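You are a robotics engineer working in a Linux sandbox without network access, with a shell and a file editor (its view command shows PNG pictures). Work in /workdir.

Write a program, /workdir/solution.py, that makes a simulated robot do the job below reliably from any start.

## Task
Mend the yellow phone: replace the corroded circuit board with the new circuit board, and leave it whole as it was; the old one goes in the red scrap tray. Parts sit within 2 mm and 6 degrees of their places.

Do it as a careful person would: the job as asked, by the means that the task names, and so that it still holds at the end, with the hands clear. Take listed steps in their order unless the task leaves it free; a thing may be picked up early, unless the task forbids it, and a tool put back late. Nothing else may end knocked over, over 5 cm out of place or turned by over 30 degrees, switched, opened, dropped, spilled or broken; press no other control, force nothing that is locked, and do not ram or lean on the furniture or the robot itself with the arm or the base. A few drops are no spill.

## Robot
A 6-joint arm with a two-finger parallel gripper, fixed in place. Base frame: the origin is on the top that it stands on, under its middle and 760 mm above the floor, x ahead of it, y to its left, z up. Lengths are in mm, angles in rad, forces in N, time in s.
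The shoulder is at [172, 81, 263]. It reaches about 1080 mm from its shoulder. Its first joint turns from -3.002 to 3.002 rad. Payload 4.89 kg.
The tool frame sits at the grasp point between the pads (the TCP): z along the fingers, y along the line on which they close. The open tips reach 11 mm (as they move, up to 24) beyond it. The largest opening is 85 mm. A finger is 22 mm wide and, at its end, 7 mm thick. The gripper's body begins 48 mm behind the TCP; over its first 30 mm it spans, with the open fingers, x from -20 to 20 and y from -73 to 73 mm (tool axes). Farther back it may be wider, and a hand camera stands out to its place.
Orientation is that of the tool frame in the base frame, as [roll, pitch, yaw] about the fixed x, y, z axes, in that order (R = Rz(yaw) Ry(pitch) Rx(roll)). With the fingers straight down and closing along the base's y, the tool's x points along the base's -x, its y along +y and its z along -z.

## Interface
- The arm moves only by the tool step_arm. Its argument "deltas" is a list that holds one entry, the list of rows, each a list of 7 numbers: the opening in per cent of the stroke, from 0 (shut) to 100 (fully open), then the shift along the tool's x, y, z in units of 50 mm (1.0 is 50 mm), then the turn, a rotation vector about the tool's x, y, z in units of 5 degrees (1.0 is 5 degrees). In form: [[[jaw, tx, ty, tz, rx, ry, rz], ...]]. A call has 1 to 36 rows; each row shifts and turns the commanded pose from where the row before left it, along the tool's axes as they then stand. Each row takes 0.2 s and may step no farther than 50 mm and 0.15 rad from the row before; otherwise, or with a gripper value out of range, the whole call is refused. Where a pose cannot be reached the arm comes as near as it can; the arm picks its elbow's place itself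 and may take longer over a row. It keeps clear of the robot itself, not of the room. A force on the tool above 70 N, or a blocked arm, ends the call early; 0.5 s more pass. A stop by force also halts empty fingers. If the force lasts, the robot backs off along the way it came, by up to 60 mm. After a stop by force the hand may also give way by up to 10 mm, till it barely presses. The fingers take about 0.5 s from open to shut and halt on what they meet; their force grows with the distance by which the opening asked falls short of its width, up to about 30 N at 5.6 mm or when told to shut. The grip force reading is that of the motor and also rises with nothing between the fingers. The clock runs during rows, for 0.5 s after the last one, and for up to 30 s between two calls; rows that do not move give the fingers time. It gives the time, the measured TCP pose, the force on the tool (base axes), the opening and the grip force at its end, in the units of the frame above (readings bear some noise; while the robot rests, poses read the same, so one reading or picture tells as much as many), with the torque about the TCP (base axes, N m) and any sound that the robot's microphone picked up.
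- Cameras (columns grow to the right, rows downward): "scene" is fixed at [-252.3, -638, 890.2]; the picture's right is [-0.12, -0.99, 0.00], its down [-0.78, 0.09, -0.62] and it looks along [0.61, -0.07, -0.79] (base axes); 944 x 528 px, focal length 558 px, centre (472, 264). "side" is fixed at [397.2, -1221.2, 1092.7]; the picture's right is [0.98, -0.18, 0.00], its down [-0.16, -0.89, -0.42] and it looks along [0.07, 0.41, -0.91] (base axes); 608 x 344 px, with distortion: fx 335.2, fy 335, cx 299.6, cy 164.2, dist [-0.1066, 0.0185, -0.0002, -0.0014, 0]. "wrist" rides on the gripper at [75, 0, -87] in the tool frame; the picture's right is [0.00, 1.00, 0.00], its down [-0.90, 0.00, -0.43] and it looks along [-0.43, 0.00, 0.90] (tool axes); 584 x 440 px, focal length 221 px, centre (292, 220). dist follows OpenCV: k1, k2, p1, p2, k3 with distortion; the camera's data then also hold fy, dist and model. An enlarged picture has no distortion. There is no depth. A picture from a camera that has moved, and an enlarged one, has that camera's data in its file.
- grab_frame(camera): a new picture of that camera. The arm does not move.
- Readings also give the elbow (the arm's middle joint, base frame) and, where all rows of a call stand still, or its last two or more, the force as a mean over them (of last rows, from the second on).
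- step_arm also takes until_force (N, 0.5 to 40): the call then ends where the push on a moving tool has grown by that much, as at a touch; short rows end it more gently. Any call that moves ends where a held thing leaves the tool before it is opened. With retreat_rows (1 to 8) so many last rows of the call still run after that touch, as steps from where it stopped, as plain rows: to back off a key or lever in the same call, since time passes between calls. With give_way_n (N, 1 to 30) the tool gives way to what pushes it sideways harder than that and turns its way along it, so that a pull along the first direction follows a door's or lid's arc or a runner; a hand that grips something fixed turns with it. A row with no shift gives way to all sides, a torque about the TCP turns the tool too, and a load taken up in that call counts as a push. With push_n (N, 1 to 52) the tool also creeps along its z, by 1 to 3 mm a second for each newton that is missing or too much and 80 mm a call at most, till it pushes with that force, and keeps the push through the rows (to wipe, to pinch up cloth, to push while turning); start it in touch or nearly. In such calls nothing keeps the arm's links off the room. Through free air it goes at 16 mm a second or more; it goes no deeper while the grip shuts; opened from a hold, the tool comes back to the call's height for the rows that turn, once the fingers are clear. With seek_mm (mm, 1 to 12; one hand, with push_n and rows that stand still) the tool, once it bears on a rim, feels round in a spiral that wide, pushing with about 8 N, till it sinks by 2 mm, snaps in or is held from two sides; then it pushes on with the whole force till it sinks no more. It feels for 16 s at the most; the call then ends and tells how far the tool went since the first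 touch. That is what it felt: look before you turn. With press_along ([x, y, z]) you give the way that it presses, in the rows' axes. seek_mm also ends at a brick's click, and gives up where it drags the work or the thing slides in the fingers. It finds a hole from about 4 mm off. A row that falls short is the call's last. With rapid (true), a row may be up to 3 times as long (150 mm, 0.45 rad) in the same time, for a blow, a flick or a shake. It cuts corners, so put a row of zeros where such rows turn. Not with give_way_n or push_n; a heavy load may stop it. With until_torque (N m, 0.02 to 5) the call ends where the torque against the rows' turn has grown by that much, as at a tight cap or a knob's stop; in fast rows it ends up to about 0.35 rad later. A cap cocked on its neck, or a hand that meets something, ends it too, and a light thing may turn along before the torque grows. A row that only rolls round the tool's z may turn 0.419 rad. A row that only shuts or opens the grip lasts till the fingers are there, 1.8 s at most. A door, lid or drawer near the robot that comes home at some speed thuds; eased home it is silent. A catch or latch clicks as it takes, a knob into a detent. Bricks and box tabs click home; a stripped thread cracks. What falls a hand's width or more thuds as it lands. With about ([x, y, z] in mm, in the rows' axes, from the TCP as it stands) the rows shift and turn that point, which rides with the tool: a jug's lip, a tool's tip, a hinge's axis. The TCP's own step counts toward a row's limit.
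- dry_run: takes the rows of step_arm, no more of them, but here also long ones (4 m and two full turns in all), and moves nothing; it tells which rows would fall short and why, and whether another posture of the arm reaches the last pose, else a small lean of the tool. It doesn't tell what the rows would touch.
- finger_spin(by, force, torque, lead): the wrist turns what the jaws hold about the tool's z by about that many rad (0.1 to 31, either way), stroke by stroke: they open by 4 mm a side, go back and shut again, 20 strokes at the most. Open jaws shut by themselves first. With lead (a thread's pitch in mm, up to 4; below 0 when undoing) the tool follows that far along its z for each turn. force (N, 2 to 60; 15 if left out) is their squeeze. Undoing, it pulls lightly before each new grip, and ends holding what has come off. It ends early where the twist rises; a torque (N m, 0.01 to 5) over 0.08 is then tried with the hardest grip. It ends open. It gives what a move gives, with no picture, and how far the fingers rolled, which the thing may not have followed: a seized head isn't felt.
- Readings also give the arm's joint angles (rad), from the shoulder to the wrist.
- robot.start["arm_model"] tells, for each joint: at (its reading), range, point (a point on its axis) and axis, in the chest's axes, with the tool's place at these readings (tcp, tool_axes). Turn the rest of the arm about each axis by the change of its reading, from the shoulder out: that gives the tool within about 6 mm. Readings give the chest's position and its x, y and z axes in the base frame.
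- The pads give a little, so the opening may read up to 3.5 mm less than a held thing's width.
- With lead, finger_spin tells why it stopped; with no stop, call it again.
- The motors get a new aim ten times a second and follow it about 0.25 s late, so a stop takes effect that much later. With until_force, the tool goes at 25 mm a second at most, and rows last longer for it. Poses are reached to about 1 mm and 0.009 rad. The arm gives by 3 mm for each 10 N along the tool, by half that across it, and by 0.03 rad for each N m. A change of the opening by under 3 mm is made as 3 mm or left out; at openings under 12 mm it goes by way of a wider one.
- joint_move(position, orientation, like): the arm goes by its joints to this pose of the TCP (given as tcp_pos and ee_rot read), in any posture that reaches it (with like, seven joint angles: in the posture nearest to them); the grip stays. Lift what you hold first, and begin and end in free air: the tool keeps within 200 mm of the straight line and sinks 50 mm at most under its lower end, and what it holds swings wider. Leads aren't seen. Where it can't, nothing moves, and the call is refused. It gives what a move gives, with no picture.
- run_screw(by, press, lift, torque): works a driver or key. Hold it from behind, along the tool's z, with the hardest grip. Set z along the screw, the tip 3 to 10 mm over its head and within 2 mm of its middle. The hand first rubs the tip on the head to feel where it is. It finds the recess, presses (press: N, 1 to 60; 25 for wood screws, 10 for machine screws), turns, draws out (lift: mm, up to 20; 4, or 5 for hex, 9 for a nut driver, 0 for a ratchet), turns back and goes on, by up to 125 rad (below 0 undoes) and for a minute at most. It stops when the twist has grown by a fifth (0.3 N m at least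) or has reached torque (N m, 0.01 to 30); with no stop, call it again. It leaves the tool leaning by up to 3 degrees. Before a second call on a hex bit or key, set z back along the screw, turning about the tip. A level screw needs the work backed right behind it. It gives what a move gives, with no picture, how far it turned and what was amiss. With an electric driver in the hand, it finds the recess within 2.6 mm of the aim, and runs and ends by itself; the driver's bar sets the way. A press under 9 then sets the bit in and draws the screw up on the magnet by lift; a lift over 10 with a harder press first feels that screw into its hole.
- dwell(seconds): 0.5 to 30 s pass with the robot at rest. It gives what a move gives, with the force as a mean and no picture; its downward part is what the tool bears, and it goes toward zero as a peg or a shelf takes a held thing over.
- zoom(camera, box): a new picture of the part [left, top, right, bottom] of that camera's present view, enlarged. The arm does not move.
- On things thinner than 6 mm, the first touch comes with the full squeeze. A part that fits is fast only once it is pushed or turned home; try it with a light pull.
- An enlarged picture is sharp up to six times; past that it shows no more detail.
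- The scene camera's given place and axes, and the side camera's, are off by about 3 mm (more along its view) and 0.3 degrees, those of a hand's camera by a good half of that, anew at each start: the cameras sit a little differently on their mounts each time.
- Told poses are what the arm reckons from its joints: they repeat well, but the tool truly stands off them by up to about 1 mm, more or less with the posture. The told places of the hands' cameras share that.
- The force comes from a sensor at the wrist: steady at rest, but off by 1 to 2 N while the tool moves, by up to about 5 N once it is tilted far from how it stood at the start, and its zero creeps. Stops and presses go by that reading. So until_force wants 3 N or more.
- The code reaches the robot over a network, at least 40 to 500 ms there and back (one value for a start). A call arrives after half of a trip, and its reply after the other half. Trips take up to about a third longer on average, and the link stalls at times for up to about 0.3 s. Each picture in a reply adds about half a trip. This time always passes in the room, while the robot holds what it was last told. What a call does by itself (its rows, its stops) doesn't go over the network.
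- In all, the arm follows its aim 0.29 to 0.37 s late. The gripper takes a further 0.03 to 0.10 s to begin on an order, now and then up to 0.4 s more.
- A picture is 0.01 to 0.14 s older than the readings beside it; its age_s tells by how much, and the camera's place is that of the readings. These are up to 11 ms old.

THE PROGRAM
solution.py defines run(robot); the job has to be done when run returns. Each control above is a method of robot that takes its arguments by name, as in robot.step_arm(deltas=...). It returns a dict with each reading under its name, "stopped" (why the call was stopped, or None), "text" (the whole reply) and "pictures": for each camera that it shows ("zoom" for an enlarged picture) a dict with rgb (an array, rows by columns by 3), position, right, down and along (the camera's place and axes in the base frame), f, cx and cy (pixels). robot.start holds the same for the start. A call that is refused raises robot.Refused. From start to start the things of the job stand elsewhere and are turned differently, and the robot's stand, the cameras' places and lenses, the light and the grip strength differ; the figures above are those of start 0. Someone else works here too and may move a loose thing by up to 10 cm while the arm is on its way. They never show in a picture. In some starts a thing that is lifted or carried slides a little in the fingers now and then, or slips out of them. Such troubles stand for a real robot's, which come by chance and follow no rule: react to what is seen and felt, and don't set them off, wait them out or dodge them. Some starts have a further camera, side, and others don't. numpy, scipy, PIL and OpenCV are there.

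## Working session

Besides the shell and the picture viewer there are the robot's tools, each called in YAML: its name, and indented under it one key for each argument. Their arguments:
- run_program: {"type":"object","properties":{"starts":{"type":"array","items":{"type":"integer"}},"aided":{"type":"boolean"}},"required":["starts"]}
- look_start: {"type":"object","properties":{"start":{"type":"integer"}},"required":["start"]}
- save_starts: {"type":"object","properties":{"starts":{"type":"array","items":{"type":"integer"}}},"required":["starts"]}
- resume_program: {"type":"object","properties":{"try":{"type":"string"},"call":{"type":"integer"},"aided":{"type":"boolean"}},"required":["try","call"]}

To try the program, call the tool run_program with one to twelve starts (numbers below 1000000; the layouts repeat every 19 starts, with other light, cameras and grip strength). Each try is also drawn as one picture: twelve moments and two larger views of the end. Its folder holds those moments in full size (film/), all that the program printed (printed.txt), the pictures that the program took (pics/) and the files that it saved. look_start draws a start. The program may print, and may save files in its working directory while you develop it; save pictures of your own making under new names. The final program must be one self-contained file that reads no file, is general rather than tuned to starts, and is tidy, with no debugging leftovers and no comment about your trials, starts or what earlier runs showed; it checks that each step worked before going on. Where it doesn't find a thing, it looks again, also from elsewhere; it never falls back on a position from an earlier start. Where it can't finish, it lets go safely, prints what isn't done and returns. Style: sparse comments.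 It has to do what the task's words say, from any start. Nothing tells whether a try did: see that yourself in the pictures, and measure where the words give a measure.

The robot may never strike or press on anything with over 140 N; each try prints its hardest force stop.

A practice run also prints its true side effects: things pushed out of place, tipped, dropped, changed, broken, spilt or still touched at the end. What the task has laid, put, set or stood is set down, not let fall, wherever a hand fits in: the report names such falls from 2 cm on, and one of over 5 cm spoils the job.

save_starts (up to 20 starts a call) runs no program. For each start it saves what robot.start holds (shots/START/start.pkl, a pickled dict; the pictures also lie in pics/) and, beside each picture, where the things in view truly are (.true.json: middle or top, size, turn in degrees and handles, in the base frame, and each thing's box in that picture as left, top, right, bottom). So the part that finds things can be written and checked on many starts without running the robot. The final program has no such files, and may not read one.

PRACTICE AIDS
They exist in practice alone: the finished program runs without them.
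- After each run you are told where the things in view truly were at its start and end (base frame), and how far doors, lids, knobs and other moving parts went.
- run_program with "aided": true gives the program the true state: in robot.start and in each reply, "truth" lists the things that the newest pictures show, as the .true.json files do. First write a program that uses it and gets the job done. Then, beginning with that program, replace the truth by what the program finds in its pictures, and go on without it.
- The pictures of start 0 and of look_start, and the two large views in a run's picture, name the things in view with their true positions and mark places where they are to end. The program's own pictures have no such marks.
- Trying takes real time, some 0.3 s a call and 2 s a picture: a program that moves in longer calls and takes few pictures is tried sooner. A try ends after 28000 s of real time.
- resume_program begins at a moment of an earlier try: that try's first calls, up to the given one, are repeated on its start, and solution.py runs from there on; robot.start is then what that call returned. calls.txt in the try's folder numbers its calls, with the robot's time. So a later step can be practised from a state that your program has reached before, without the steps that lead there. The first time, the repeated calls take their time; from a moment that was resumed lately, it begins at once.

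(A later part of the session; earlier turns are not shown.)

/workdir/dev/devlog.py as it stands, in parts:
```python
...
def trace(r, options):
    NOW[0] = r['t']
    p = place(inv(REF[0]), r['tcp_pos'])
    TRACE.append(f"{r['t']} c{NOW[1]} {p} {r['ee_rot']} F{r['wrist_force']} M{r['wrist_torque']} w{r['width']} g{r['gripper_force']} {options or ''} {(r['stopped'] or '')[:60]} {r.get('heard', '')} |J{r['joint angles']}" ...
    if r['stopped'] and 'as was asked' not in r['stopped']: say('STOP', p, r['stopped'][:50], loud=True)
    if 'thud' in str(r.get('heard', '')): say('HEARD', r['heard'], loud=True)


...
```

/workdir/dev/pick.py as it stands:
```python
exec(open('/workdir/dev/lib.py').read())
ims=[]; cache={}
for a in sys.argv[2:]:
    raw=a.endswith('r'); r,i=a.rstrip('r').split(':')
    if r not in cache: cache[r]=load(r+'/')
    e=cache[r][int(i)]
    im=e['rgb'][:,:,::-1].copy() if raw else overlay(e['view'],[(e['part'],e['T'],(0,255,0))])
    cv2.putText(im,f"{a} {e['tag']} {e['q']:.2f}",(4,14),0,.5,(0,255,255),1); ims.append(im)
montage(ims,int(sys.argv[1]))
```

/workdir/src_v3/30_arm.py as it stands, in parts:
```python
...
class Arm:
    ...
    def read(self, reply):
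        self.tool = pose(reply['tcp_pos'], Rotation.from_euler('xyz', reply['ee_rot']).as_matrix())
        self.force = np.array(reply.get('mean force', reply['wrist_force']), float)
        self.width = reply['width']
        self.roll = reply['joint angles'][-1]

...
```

View /tmp/m.png

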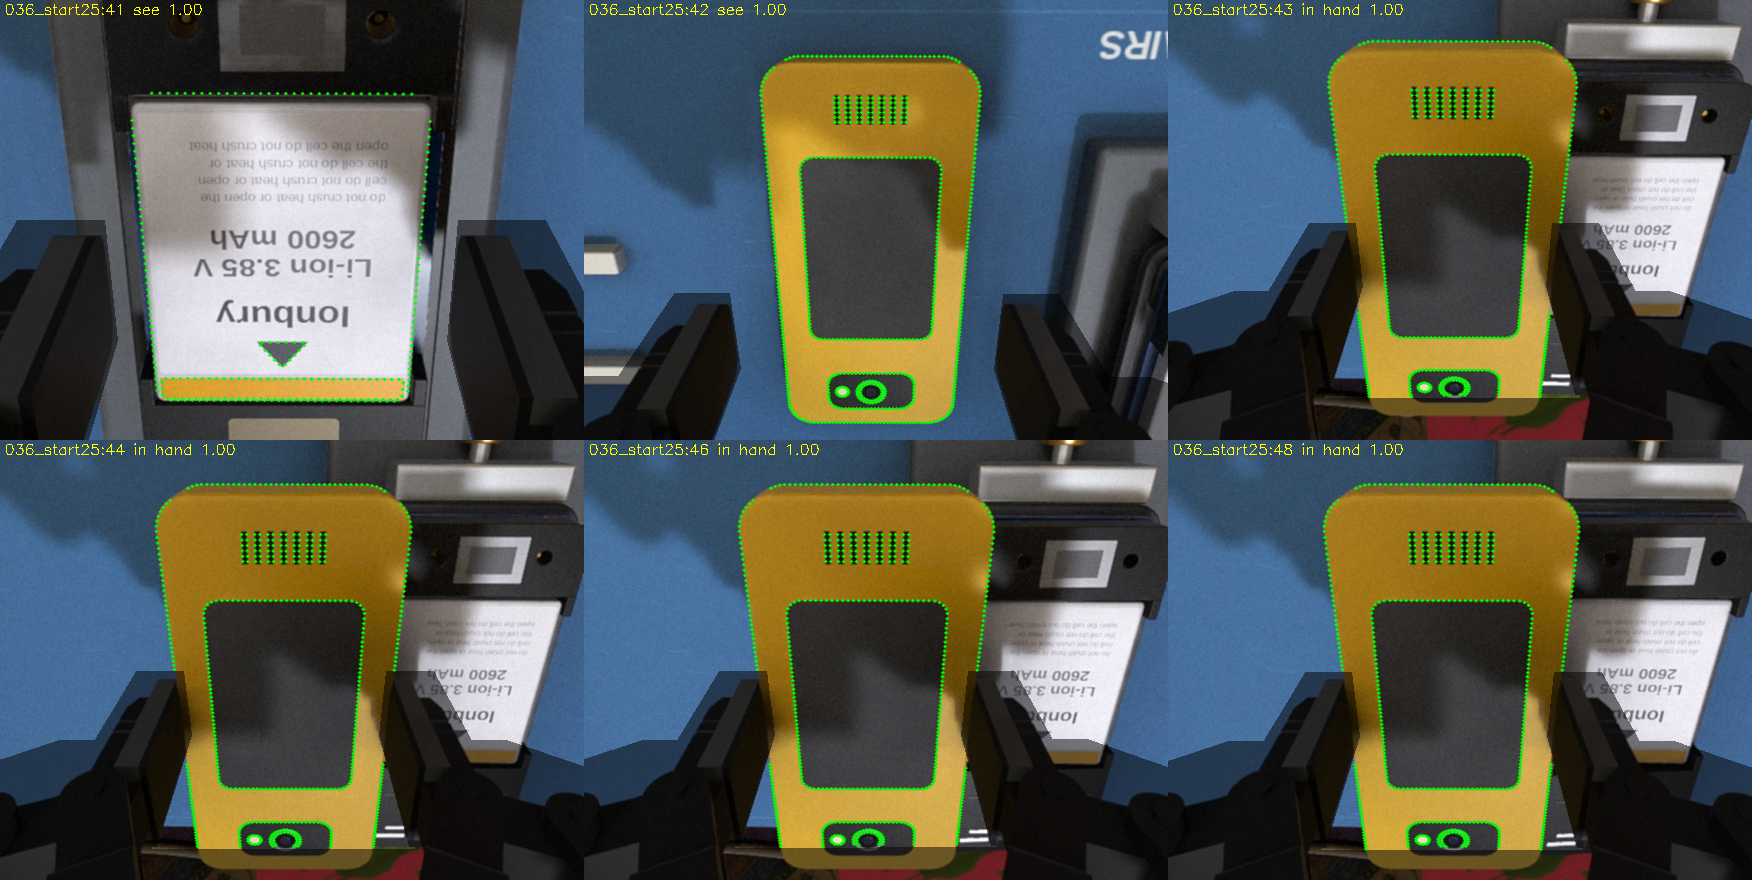

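```bash
cd /workdir; n=$(grep -n 'grasp new board' runs/036_start24/trace.txt | head -1 | cut -d: -f1); sed -n "$((n-3)),$((n+75))p" runs/036_start24/trace.txt | sed 's/|J.*//; s/{.until_force.: \([0-9.]*\)}/uf\1/; s/: the force on the tool changed.*//' | cut -c1-170
```

```text
149.9 c106 [  0.08 -39.91  75.06] [-3.14, 0.002, 0.782] F[0.2, -0.1, 0.1] M[0.02, 0.01, -0.01] w67.2 g0.0    
## 150 c107 [24] see phone [-0.3 -0.1 38.4] r[-0.4 -0.  -0.1] 1.00 
## 150 c107 anchor phone [-0.28 -0.25  0.  ] -0.10
## 150 c107 grasp new board [ 0.   -0.   56.56] [0. 0. 0.] 60.00
152.3 c108 [-205.42   -0.53   67.26] [-3.14, 0.003, 0.782] F[-0.1, -0.1, -0.6] M[0.04, -0.02, -0.01] w60.4 g0.0    
## 152 c109 [25] see new board [-205.2   -0.5   16.4] r[ 0.1 -0.1 -0. ] 0.97 
154.9 c110 [-205.77   -1.45   32.36] [3.138, -0.004, 0.782] F[-0.2, 0.5, 0.1] M[-0.04, -0.05, 0.02] w60.4 g0.0 uf6   
157.2 c111 [-205.77   -1.45   32.56] [3.138, -0.004, 0.782] F[-0.1, 0.2, 0.0] M[-0.02, -0.03, 0.02] w50.8 g32.5    
159.1 c112 [-205.98   -1.38   39.76] [3.138, -0.004, 0.782] F[-0.6, 0.4, -1.1] M[-0.05, -0.12, -0.01] w50.8 g32.1    
160.0 c113 [-205.84   -1.52   68.66] [3.138, -0.004, 0.782] F[-0.5, -0.3, -1.1] M[0.06, -0.08, 0.0] w50.8 g32.8    
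162.2 c114 [-0.29 -1.59 68.66] [3.14, 0.004, 0.782] F[-0.5, 0.2, -0.3] M[-0.05, -0.07, -0.01] w50.8 g31.9    
## 162 c115 [26] in hand new board [-0.4 -0.2  1.4] r[-0.1  3.1  0. ] 0.95 
## 162 c115 not inserted new board
164.4 c116 [-205.56   -1.09   69.16] [3.14, 0.004, 0.782] F[0.3, -0.5, -0.3] M[0.08, 0.03, 0.0] w50.8 g32.1    
166.6 c117 [-205.42   -0.81   33.86] [3.14, 0.004, 0.782] F[-0.4, 0.4, -0.1] M[-0.06, -0.07, -0.02] w50.8 g32.1 uf5   
168.2 c118 [-205.42   -1.09   32.36] [3.138, 0.0, 0.782] F[-0.3, -0.2, 0.9] M[0.02, -0.08, -0.01] w50.8 g32.3 uf4.0 stopped in row 5
## 168 c118 set down new board 0.97 0.00 0.07
169.7 c119 [-205.42   -1.09   32.36] [3.138, 0.0, 0.782] F[-0.3, -0.1, 0.4] M[0.02, -0.06, -0.01] w55.6 g0.1    
170.7 c120 [-205.42   -1.09   68.16] [3.136, 0.0, 0.782] F[-0.8, 0.3, -0.7] M[-0.04, -0.13, -0.02] w55.6 g0.1    
171.8 c121 [-206.2    -0.18   68.26] [3.136, 0.0, 0.782] F[-0.7, 0.0, -0.3] M[0.01, -0.11, -0.02] w60.8 g0.1    
## 172 c122 [27] see new board [-205.4   -0.5   16.3] r[ 0.1  0.1 -0. ] 0.98 
## 172 c122 sits new board [-205.15   -0.61  -23.87] 0.17
## 172 c122 sits new board [-205.15   -0.61  -23.87] 0.17
174.1 c123 [ -0.63 -39.77  75.46] [-3.141, 0.0, 0.782] F[-0.6, 0.5, 0.0] M[-0.08, -0.09, -0.02] w67.6 g0.0    
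## 174 c124 [28] see phone [-0.4 -0.2 38.3] r[-0.3 -0.  -0.1] 1.00 
## 174 c124 anchor phone [-0.12 -0.08 -0.  ] 0.03
## 174 c124 grasp new board [-0.    0.   56.56] [0. 0. 0.] 60.00
176.4 c125 [-205.14   -1.23   67.76] [3.14, 0.001, 0.782] F[-0.3, -0.2, -0.3] M[0.03, -0.06, -0.02] w60.8 g0.1    
## 176 c126 [29] see new board [-205.6   -0.6   16.6] r[ 0.1 -0.  -0. ] 0.97 
179.1 c127 [-205.28   -0.95   32.36] [-3.141, 0.0, 0.782] F[-0.3, 0.5, 0.5] M[-0.06, -0.05, 0.01] w60.8 g0.0 uf6   
181.3 c128 [-205.35   -0.88   32.56] [3.14, 0.0, 0.782] F[0.0, 0.2, 0.9] M[-0.03, -0.02, 0.0] w50.8 g32.0    
183.3 c129 [-205.49   -1.02   39.96] [-3.141, 0.0, 0.782] F[-0.4, -0.1, -1.1] M[0.01, -0.07, -0.02] w50.8 g31.8    
184.2 c130 [-205.35   -0.88   68.76] [3.14, 0.001, 0.782] F[-0.2, 0.4, -0.8] M[-0.05, -0.03, -0.01] w50.8 g32.0    
186.3 c131 [-0.29 -0.74 69.06] [-3.14, 0.0, 0.782] F[-0.4, 0.4, 0.9] M[-0.02, -0.02, -0.04] w42.8 g0.9  stopped in row 7: the held thing left the tool; the commande  
## 186 c131 STOP [-0.29 -0.74 69.06] stopped in row 7: the held thing left the tool; th
## 186 c131 SLIP new board
187.2 c132 [-0.71 -0.74 78.96] [-3.14, 0.0, 0.782] F[0.3, -0.4, -0.6] M[0.06, 0.03, -0.03] w42.8 g0.0    
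188.8 c133 [ -0.43 -70.46 150.36] [-3.14, 0.0, 0.784] F[0.0, 0.2, -0.2] M[-0.02, -0.01, -0.02] w84.8 g0.1    
## 189 c134 [30] scan new board [-3.1  0.3 45.7] r[ 0.3  0.1 -0.1] 1.00 
192.2 c135 [-3.1  -9.51 96.46] [-3.14, 0.001, 0.784] F[-0.4, 0.3, 0.3] M[-0.06, -0.08, -0.01] w84.8 g0.1    
## 192 c136 [31] hunt new board [-3.1  0.2 46.3] r[ 0.2 -0.2 -0. ] 0.97 0.99 gap -0.4
## 192 c136 FOUND new board [-3.  0. 46.] [ 0. -0.  0.]
194.0 c137 [ -3.12 -69.9  149.76] [-3.14, 0.0, 0.784] F[0.0, 0.1, -0.6] M[0.0, 0.0, 0.01] w84.8 g0.0    
## 194 c138 [32] review shell [-105.1   45.5   21.8] r[ 0.   0.2 -0. ] 1.00 
## 194 c138 [33] review battery [100.2  10.3  13.9] r[-0.  0.  0.] 0.89 
## 194 c138 [34] review camera cover [ 99.3 -71.7  15.3] r[-0.1  0.1 -0.1] 0.99 
## 194 c138 [35] review camera block [-85.3 -55.1  12.9] r[ 0. -0. -0.] 0.77 
## 194 c138 [36] review loudspeaker [97.4 77.4 15.4] r[-0.   0.  -2.4] 0.16 
## 194 c138 [37] review loudspeaker [96.4 29.7 15.3] r[0.1 0.  0.6] 0.41 
## 194 c138 sits new board [-2.68  0.48  6.07] 0.29
## 194 c138 sits new board [-2.68  0.48  6.07] 0.29
## 194 c138 grasp new board [ 0.   -0.   56.56] [ 0. -0. -0.] 60.00
196.1 c139 [-3.12 -0.46 87.46] [3.14, -0.005, 0.784] F[-0.2, 0.3, 0.1] M[-0.05, -0.05, 0.01] w60.0 g0.0    
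## 196 c140 [38] see new board [-3.  -0.1 46. ] r[ 0.1 -0.1 -0. ] 0.96 
198.4 c141 [-3.61 -0.11 62.26] [3.14, -0.005, 0.784] F[0.0, 0.1, -0.1] M[-0.01, -0.02, 0.0] w60.0 g0.1 uf6   
199.9 c142 [-3.61 -0.11 62.36] [3.138, -0.005, 0.784] F[-0.2, -0.1, 0.0] M[0.01, -0.05, 0.0] w50.8 g32.3    
201.9 c143 [-3.26 -0.46 69.66] [3.138, -0.005, 0.784] F[-0.1, -0.2, -1.7] M[0.02, -0.03, -0.02] w50.8 g33.1    
204.0 c144 [-205.99    0.46   68.96] [-3.14, 0.0, 0.784] F[0.3, -0.5, -0.3] M[0.08, 0.03, 0.0] w50.8 g32.3    
206.1 c145 [-205.99    0.6    35.66] [-3.14, 0.0, 0.784] F[-0.6, 0.0, -0.1] M[0.01, -0.1, -0.01] w50.8 g32.2 uf5   
208.0 c146 [-205.85    0.46   32.86] [-3.14, -0.002, 0.784] F[-0.6, 0.5, 1.0] M[-0.01, -0.11, 0.01] w50.8 g32.1 uf4.0 stopped in row 7
## 208 c146 set down new board -0.14 0.00 0.00
209.4 c147 [-205.85    0.46   32.86] [-3.14, -0.002, 0.784] F[-0.4, 0.3, -0.2] M[-0.04, -0.06, 0.0] w54.8 g0.1    
210.3 c148 [-206.27    0.46   68.36] [-3.141, -0.002, 0.784] F[-0.1, -0.4, -0.8] M[0.06, -0.05, -0.03] w54.8 g0.0    
211.4 c149 [-206.27    0.46   68.46] [-3.141, -0.002, 0.784] F[0.2, -0.3, -1.1] M[0.04, 0.01, -0.02] w59.6 g0.0    
## 211 c150 [39] see new board [-206.4    0.2   16.6] r[ 0.1 -0.1 -0.2] 0.97 
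213.8 c151 [ -1.06 -40.06  74.46] [-3.14, -0.002, 0.784] F[-0.4, 0.1, -0.7] M[-0.02, -0.06, -0.01] w66.8 g0.0    
## 214 c152 [40] see phone [-0.1 -0.2 38.5] r[-0.3 -0.  -0.1] 1.00 
## 214 c152 anchor phone [0.27 0.08 0.  ] 0.00
## 214 c152 grasp new board [ 0.   -0.   56.56] [ 0. -0. -0.] 60.00
216.1 c153 [-205.99    0.18   68.26] [3.14, -0.002, 0.784] F[0.0, 0.0, -0.5] M[0.01, -0.01, 0.0] w59.6 g0.0    
## 216 c154 [41] see new board [-206.3    0.4   16.3] r[ 0.1 -0.2 -0.2] 0.98 
218.8 c155 [-206.2     0.25   32.16] [-3.142, -0.002, 0.784] F[0.3, 0.1, -0.1] M[-0.01, 0.02, 0.0] w59.6 g0.1 uf6   
221.0 c156 [-206.2     0.39   32.16] [3.141, -0.002, 0.775] F[-0.2, -0.1, 0.4] M[0.01, -0.04, -0.01] w50.8 g32.5    
222.9 c157 [-206.27    0.46   39.66] [3.141, -0.002, 0.775] F[-0.4, 0.6, -0.7] M[-0.08, -0.05, -0.02] w50.8 g32.5    
223.9 c158 [-206.13    0.32   69.06] [3.141, -0.002, 0.775] F[-0.5, 0.1, -1.0] M[-0.02, -0.08, -0.03] w50.8 g32.1    
225.9 c159 [-1.21 -0.39 69.06] [3.141, 0.0, 0.782] F[-0.5, 0.0, -0.5] M[0.0, -0.08, -0.01] w43.6 g0.0  stopped in row 7: the held thing left the tool; the commande  
## 226 c159 STOP [-1.21 -0.39 69.06] stopped in row 7: the held thing left the tool; th
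## 226 c159 SLIP new board
226.9 c160 [-1.84 -0.46 78.46] [3.141, 0.0, 0.782] F[-0.1, -0.1, -0.9] M[0.04, -0.04, -0.01] w43.6 g0.1    
```

```bash
cd /workdir; cat > /tmp/s2.py <<'E'
import glob,re
for f in sorted(glob.glob('runs/*/trace.txt')):
    for l in open(f):
        m=re.match(r'## (\d+) c\d+ \[(\d+)\] in hand (.*?) \[(.*?)\] r\[(.*?)\] ([\d.]+)',l)
        if m:
            p=[float(x) for x in m[4].split()]; r=[float(x) for x in m[5].split()]
            if (max(map(abs,p))>1.0 or max(map(abs,r))>1.5) and float(m[6])>0.5: print(f[5:18],m[1],m[2],m[3],p,r,m[6])
E
python /tmp/s2.py | tail -50; grep -h 'in hand' runs/*/trace.txt | wc -l; ls runs/036_start24
```

```text
015_start5/tr 196 29 camera cover [-1.1, -0.2, 0.5] [0.3, -0.5, -0.3] 0.95
022_start1/tr 66 11 battery [-0.2, 1.1, 0.2] [-0.5, 0.0, -0.0] 1.00
022_start12/t 320 37 battery [-0.1, 0.4, -2.6] [0.4, 0.1, -0.2] 1.00
022_start2/tr 220 33 camera cover [-0.4, -0.2, 1.1] [-0.1, -0.3, -0.3] 0.96
023_start4/tr 240 33 new board [0.3, -0.2, 1.2] [0.1, -0.7, -0.1] 0.86
028_start17/t 174 30 new board [-0.0, -0.1, 0.7] [-0.0, -1.6, 0.0] 0.97
028_start8/tr 195 28 new board [0.0, -0.0, 0.7] [0.2, -2.2, 0.1] 0.97
029_start0/tr 350 62 loudspeaker [0.2, 0.4, -0.9] [-2.3, 0.0, 0.1] 1.00
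029_start1/tr 676 87 shell [-0.1, 0.1, -2.1] [-0.1, -0.1, -0.0] 1.00
029_start3/tr 415 87 camera block [0.5, -1.1, 0.0] [0.2, -0.0, 0.1] 1.00
029_start5/tr 201 34 new board [-0.1, 0.0, 0.6] [0.1, -2.6, 0.1] 0.97
029_start7/tr 351 71 new board [0.0, 0.1, 0.8] [-0.1, -2.2, -0.2] 0.96
029_start9/tr 213 34 new board [0.0, 0.1, 1.3] [0.3, -2.5, -0.1] 0.97
030_start12/t 55 9 shell [-0.1, 0.1, -3.4] [0.2, 0.1, -0.1] 1.00
030_start12/t 236 30 new board [-0.3, 0.1, 1.4] [0.3, 2.7, -0.0] 0.97
030_start14/t 200 35 new board [0.3, 0.1, 1.1] [0.2, -3.2, 0.1] 0.97
030_start22/t 212 52 new board [-0.0, 0.1, 1.0] [-0.0, -2.9, -0.1] 0.97
031_start13/t 63 11 battery [0.1, 0.1, -2.4] [0.1, -0.0, -0.1] 0.99
031_start5/tr 106 18 loudspeaker [-0.1, 0.2, -1.8] [-3.1, -0.0, -0.2] 1.00
032_start13/t 63 11 battery [0.1, 0.0, -2.5] [0.5, 0.0, -0.1] 0.99
032_start5/tr 45 9 shell [-0.0, 0.2, -2.3] [0.3, -0.0, -0.1] 1.00
036_start24/t 162 26 new board [-0.4, -0.2, 1.4] [-0.1, 3.1, 0.0] 0.95
036_start25/t 214 26 new board [0.0, 0.0, 0.7] [0.2, -2.7, -0.1] 0.97
036_start25/t 374 43 shell [-0.0, 0.0, -4.9] [0.2, 0.0, -0.2] 1.00
036_start27/t 184 26 new board [-0.4, 0.1, -1.4] [0.3, 0.2, -0.2] 0.97
036_start27/t 209 29 camera block [-0.5, -1.2, 0.1] [-0.1, -0.0, -0.0] 1.00
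036_start28/t 164 26 new board [-0.0, 0.2, 0.7] [-0.0, 1.8, 0.1] 0.96
344
calls.txt
film
film.png
log.pkl
pics
printed.txt
solution.py
trace.txt
```

```bash
cd /workdir; for d in runs/0{15,16,17,18,19,20,21,22,23,24,25,26,27,28,29,30,31,32,33,34,35,36}_*; do [ -f $d/trace.txt ] || continue; python - "$d" <<'E'
import sys,re
d=sys.argv[1]; L=open(d+'/trace.txt').read().splitlines()
out=[];n=0
for i,l in enumerate(L):
    if ' grasp ' in l: n+=1
    m=re.match(r'## (\d+) c\d+ SLIP (.*)',l)
    if m and not any('INJECT' in x for x in L[max(0,i-4):i]):
        f=next((x for x in L[i:] if 'FOUND' in x),'')
        out.append(f"{m[1]}s#{n} {m[2]} {re.sub(r'.*FOUND [a-z ]*','',f)}")
if out: print(d[5:],n,'|'.join(out))
E
done; ls runs | wc -l
```

```text
015_start8 0 56s#0 battery 
022_start16 0 281s#0 battery |298s#0 battery 
022_start17 0 92s#0 camera cover |125s#0 camera block 
028_start13 6 95s#4 camera cover 
028_start22 12 126s#6 corroded board 
029_start7 13 119s#5 camera cover [ 92. -62.  15.] [-0. -0. -1.]
030_start15 19 357s#16 battery [96. 12. 14.] [-1. -1. -0.]
030_start22 22 175s#9 corroded board [160.  -2.  32.] [ 0. -0. -2.]|191s#10 corroded board [194.   1.  14.] [ 0.  0. -6.]
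031_start5 14 60s#2 battery [67.  6. 14.] [-1. -1. -1.]
036_start23 15 153s#6 corroded board [55. -1. 22.] [ 1. 10.  1.]
036_start24 10 186s#8 new board [-3.  0. 46.] [ 0. -0.  0.]|226s#10 new board [-60.  -0.  23.] [ 0.  0. -0.]
96
```

```bash
cd /workdir; grep -n 'hunt new board' runs/036_start24/trace.txt | cut -c1-60 | head -8; cat dev/st.py; python dev/pick.py 3 036_start24:26 036_start25:26 036_start24:44 036_start24:51 036_start24:57 036_start24:-1
```

```text
169:## 192 c136 [31] hunt new board [-3.1  0.2 46.3] r[ 0.2 
211:## 232 c164 [43] hunt new board [-59.9  -0.6  23.5] r[ 0
229:## 251 c176 [48] hunt new board [-60.8 -62.3  23.1] r[  
246:## 268 c188 [54] hunt new board [-64.  -77.1  20.2] r[  
263:## 285 c200 [60] hunt new board [-67.9 -89.7  12.6] r[ 7
280:## 306 c212 [66] hunt new board [-74.9 -94.1  12. ] r[ 7
298:## 323 c225 [72] hunt new board [-76.1 -88.2  12.4] r[ 7
315:## 339 c237 [78] hunt new board [-76.9 -83.6  13.2] r[ 7
exec(open('/workdir/dev/lib.py').read())
exec(open('/workdir/dev/devlog.py').read())
import pickle as pk
class Rb:
    def __init__(s): s.start=pk.load(open('/workdir/shots/1/start.pkl','rb'))
def state(run,i):
    e=load(run+'/')[i]; job=restore(Rb(),e['state'])
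    if e['part'] in job.bench.where: job.bench.where[e['part']]=job.bench.settled(e['part'],e['T'])
    return job,e
def plan(job,part):
    t=time.time(); T=job.bench.where[part]; P=job.phone; g=job.plan(part)
    print(part.name,desc(T,part,P))
    if g: print('  grasp',place(inv(T),g.hand[:3,3])-(0,part.middle[1],0),np.degrees(rotvec(inv(pose(turn=UPRIGHT))@inv(T)@g.hand)),g.opening,g.usual)
    else:
        job.slide=lambda part,hand,opening,shift: print('  push',place(inv(P),hand[:3,3]),opening,P[:3,:3].T@shift)
        try: job.make_room(part)
        except Trouble as tr: print("  ",tr)
    print('  ',round(time.time()-t,1),'s')
```

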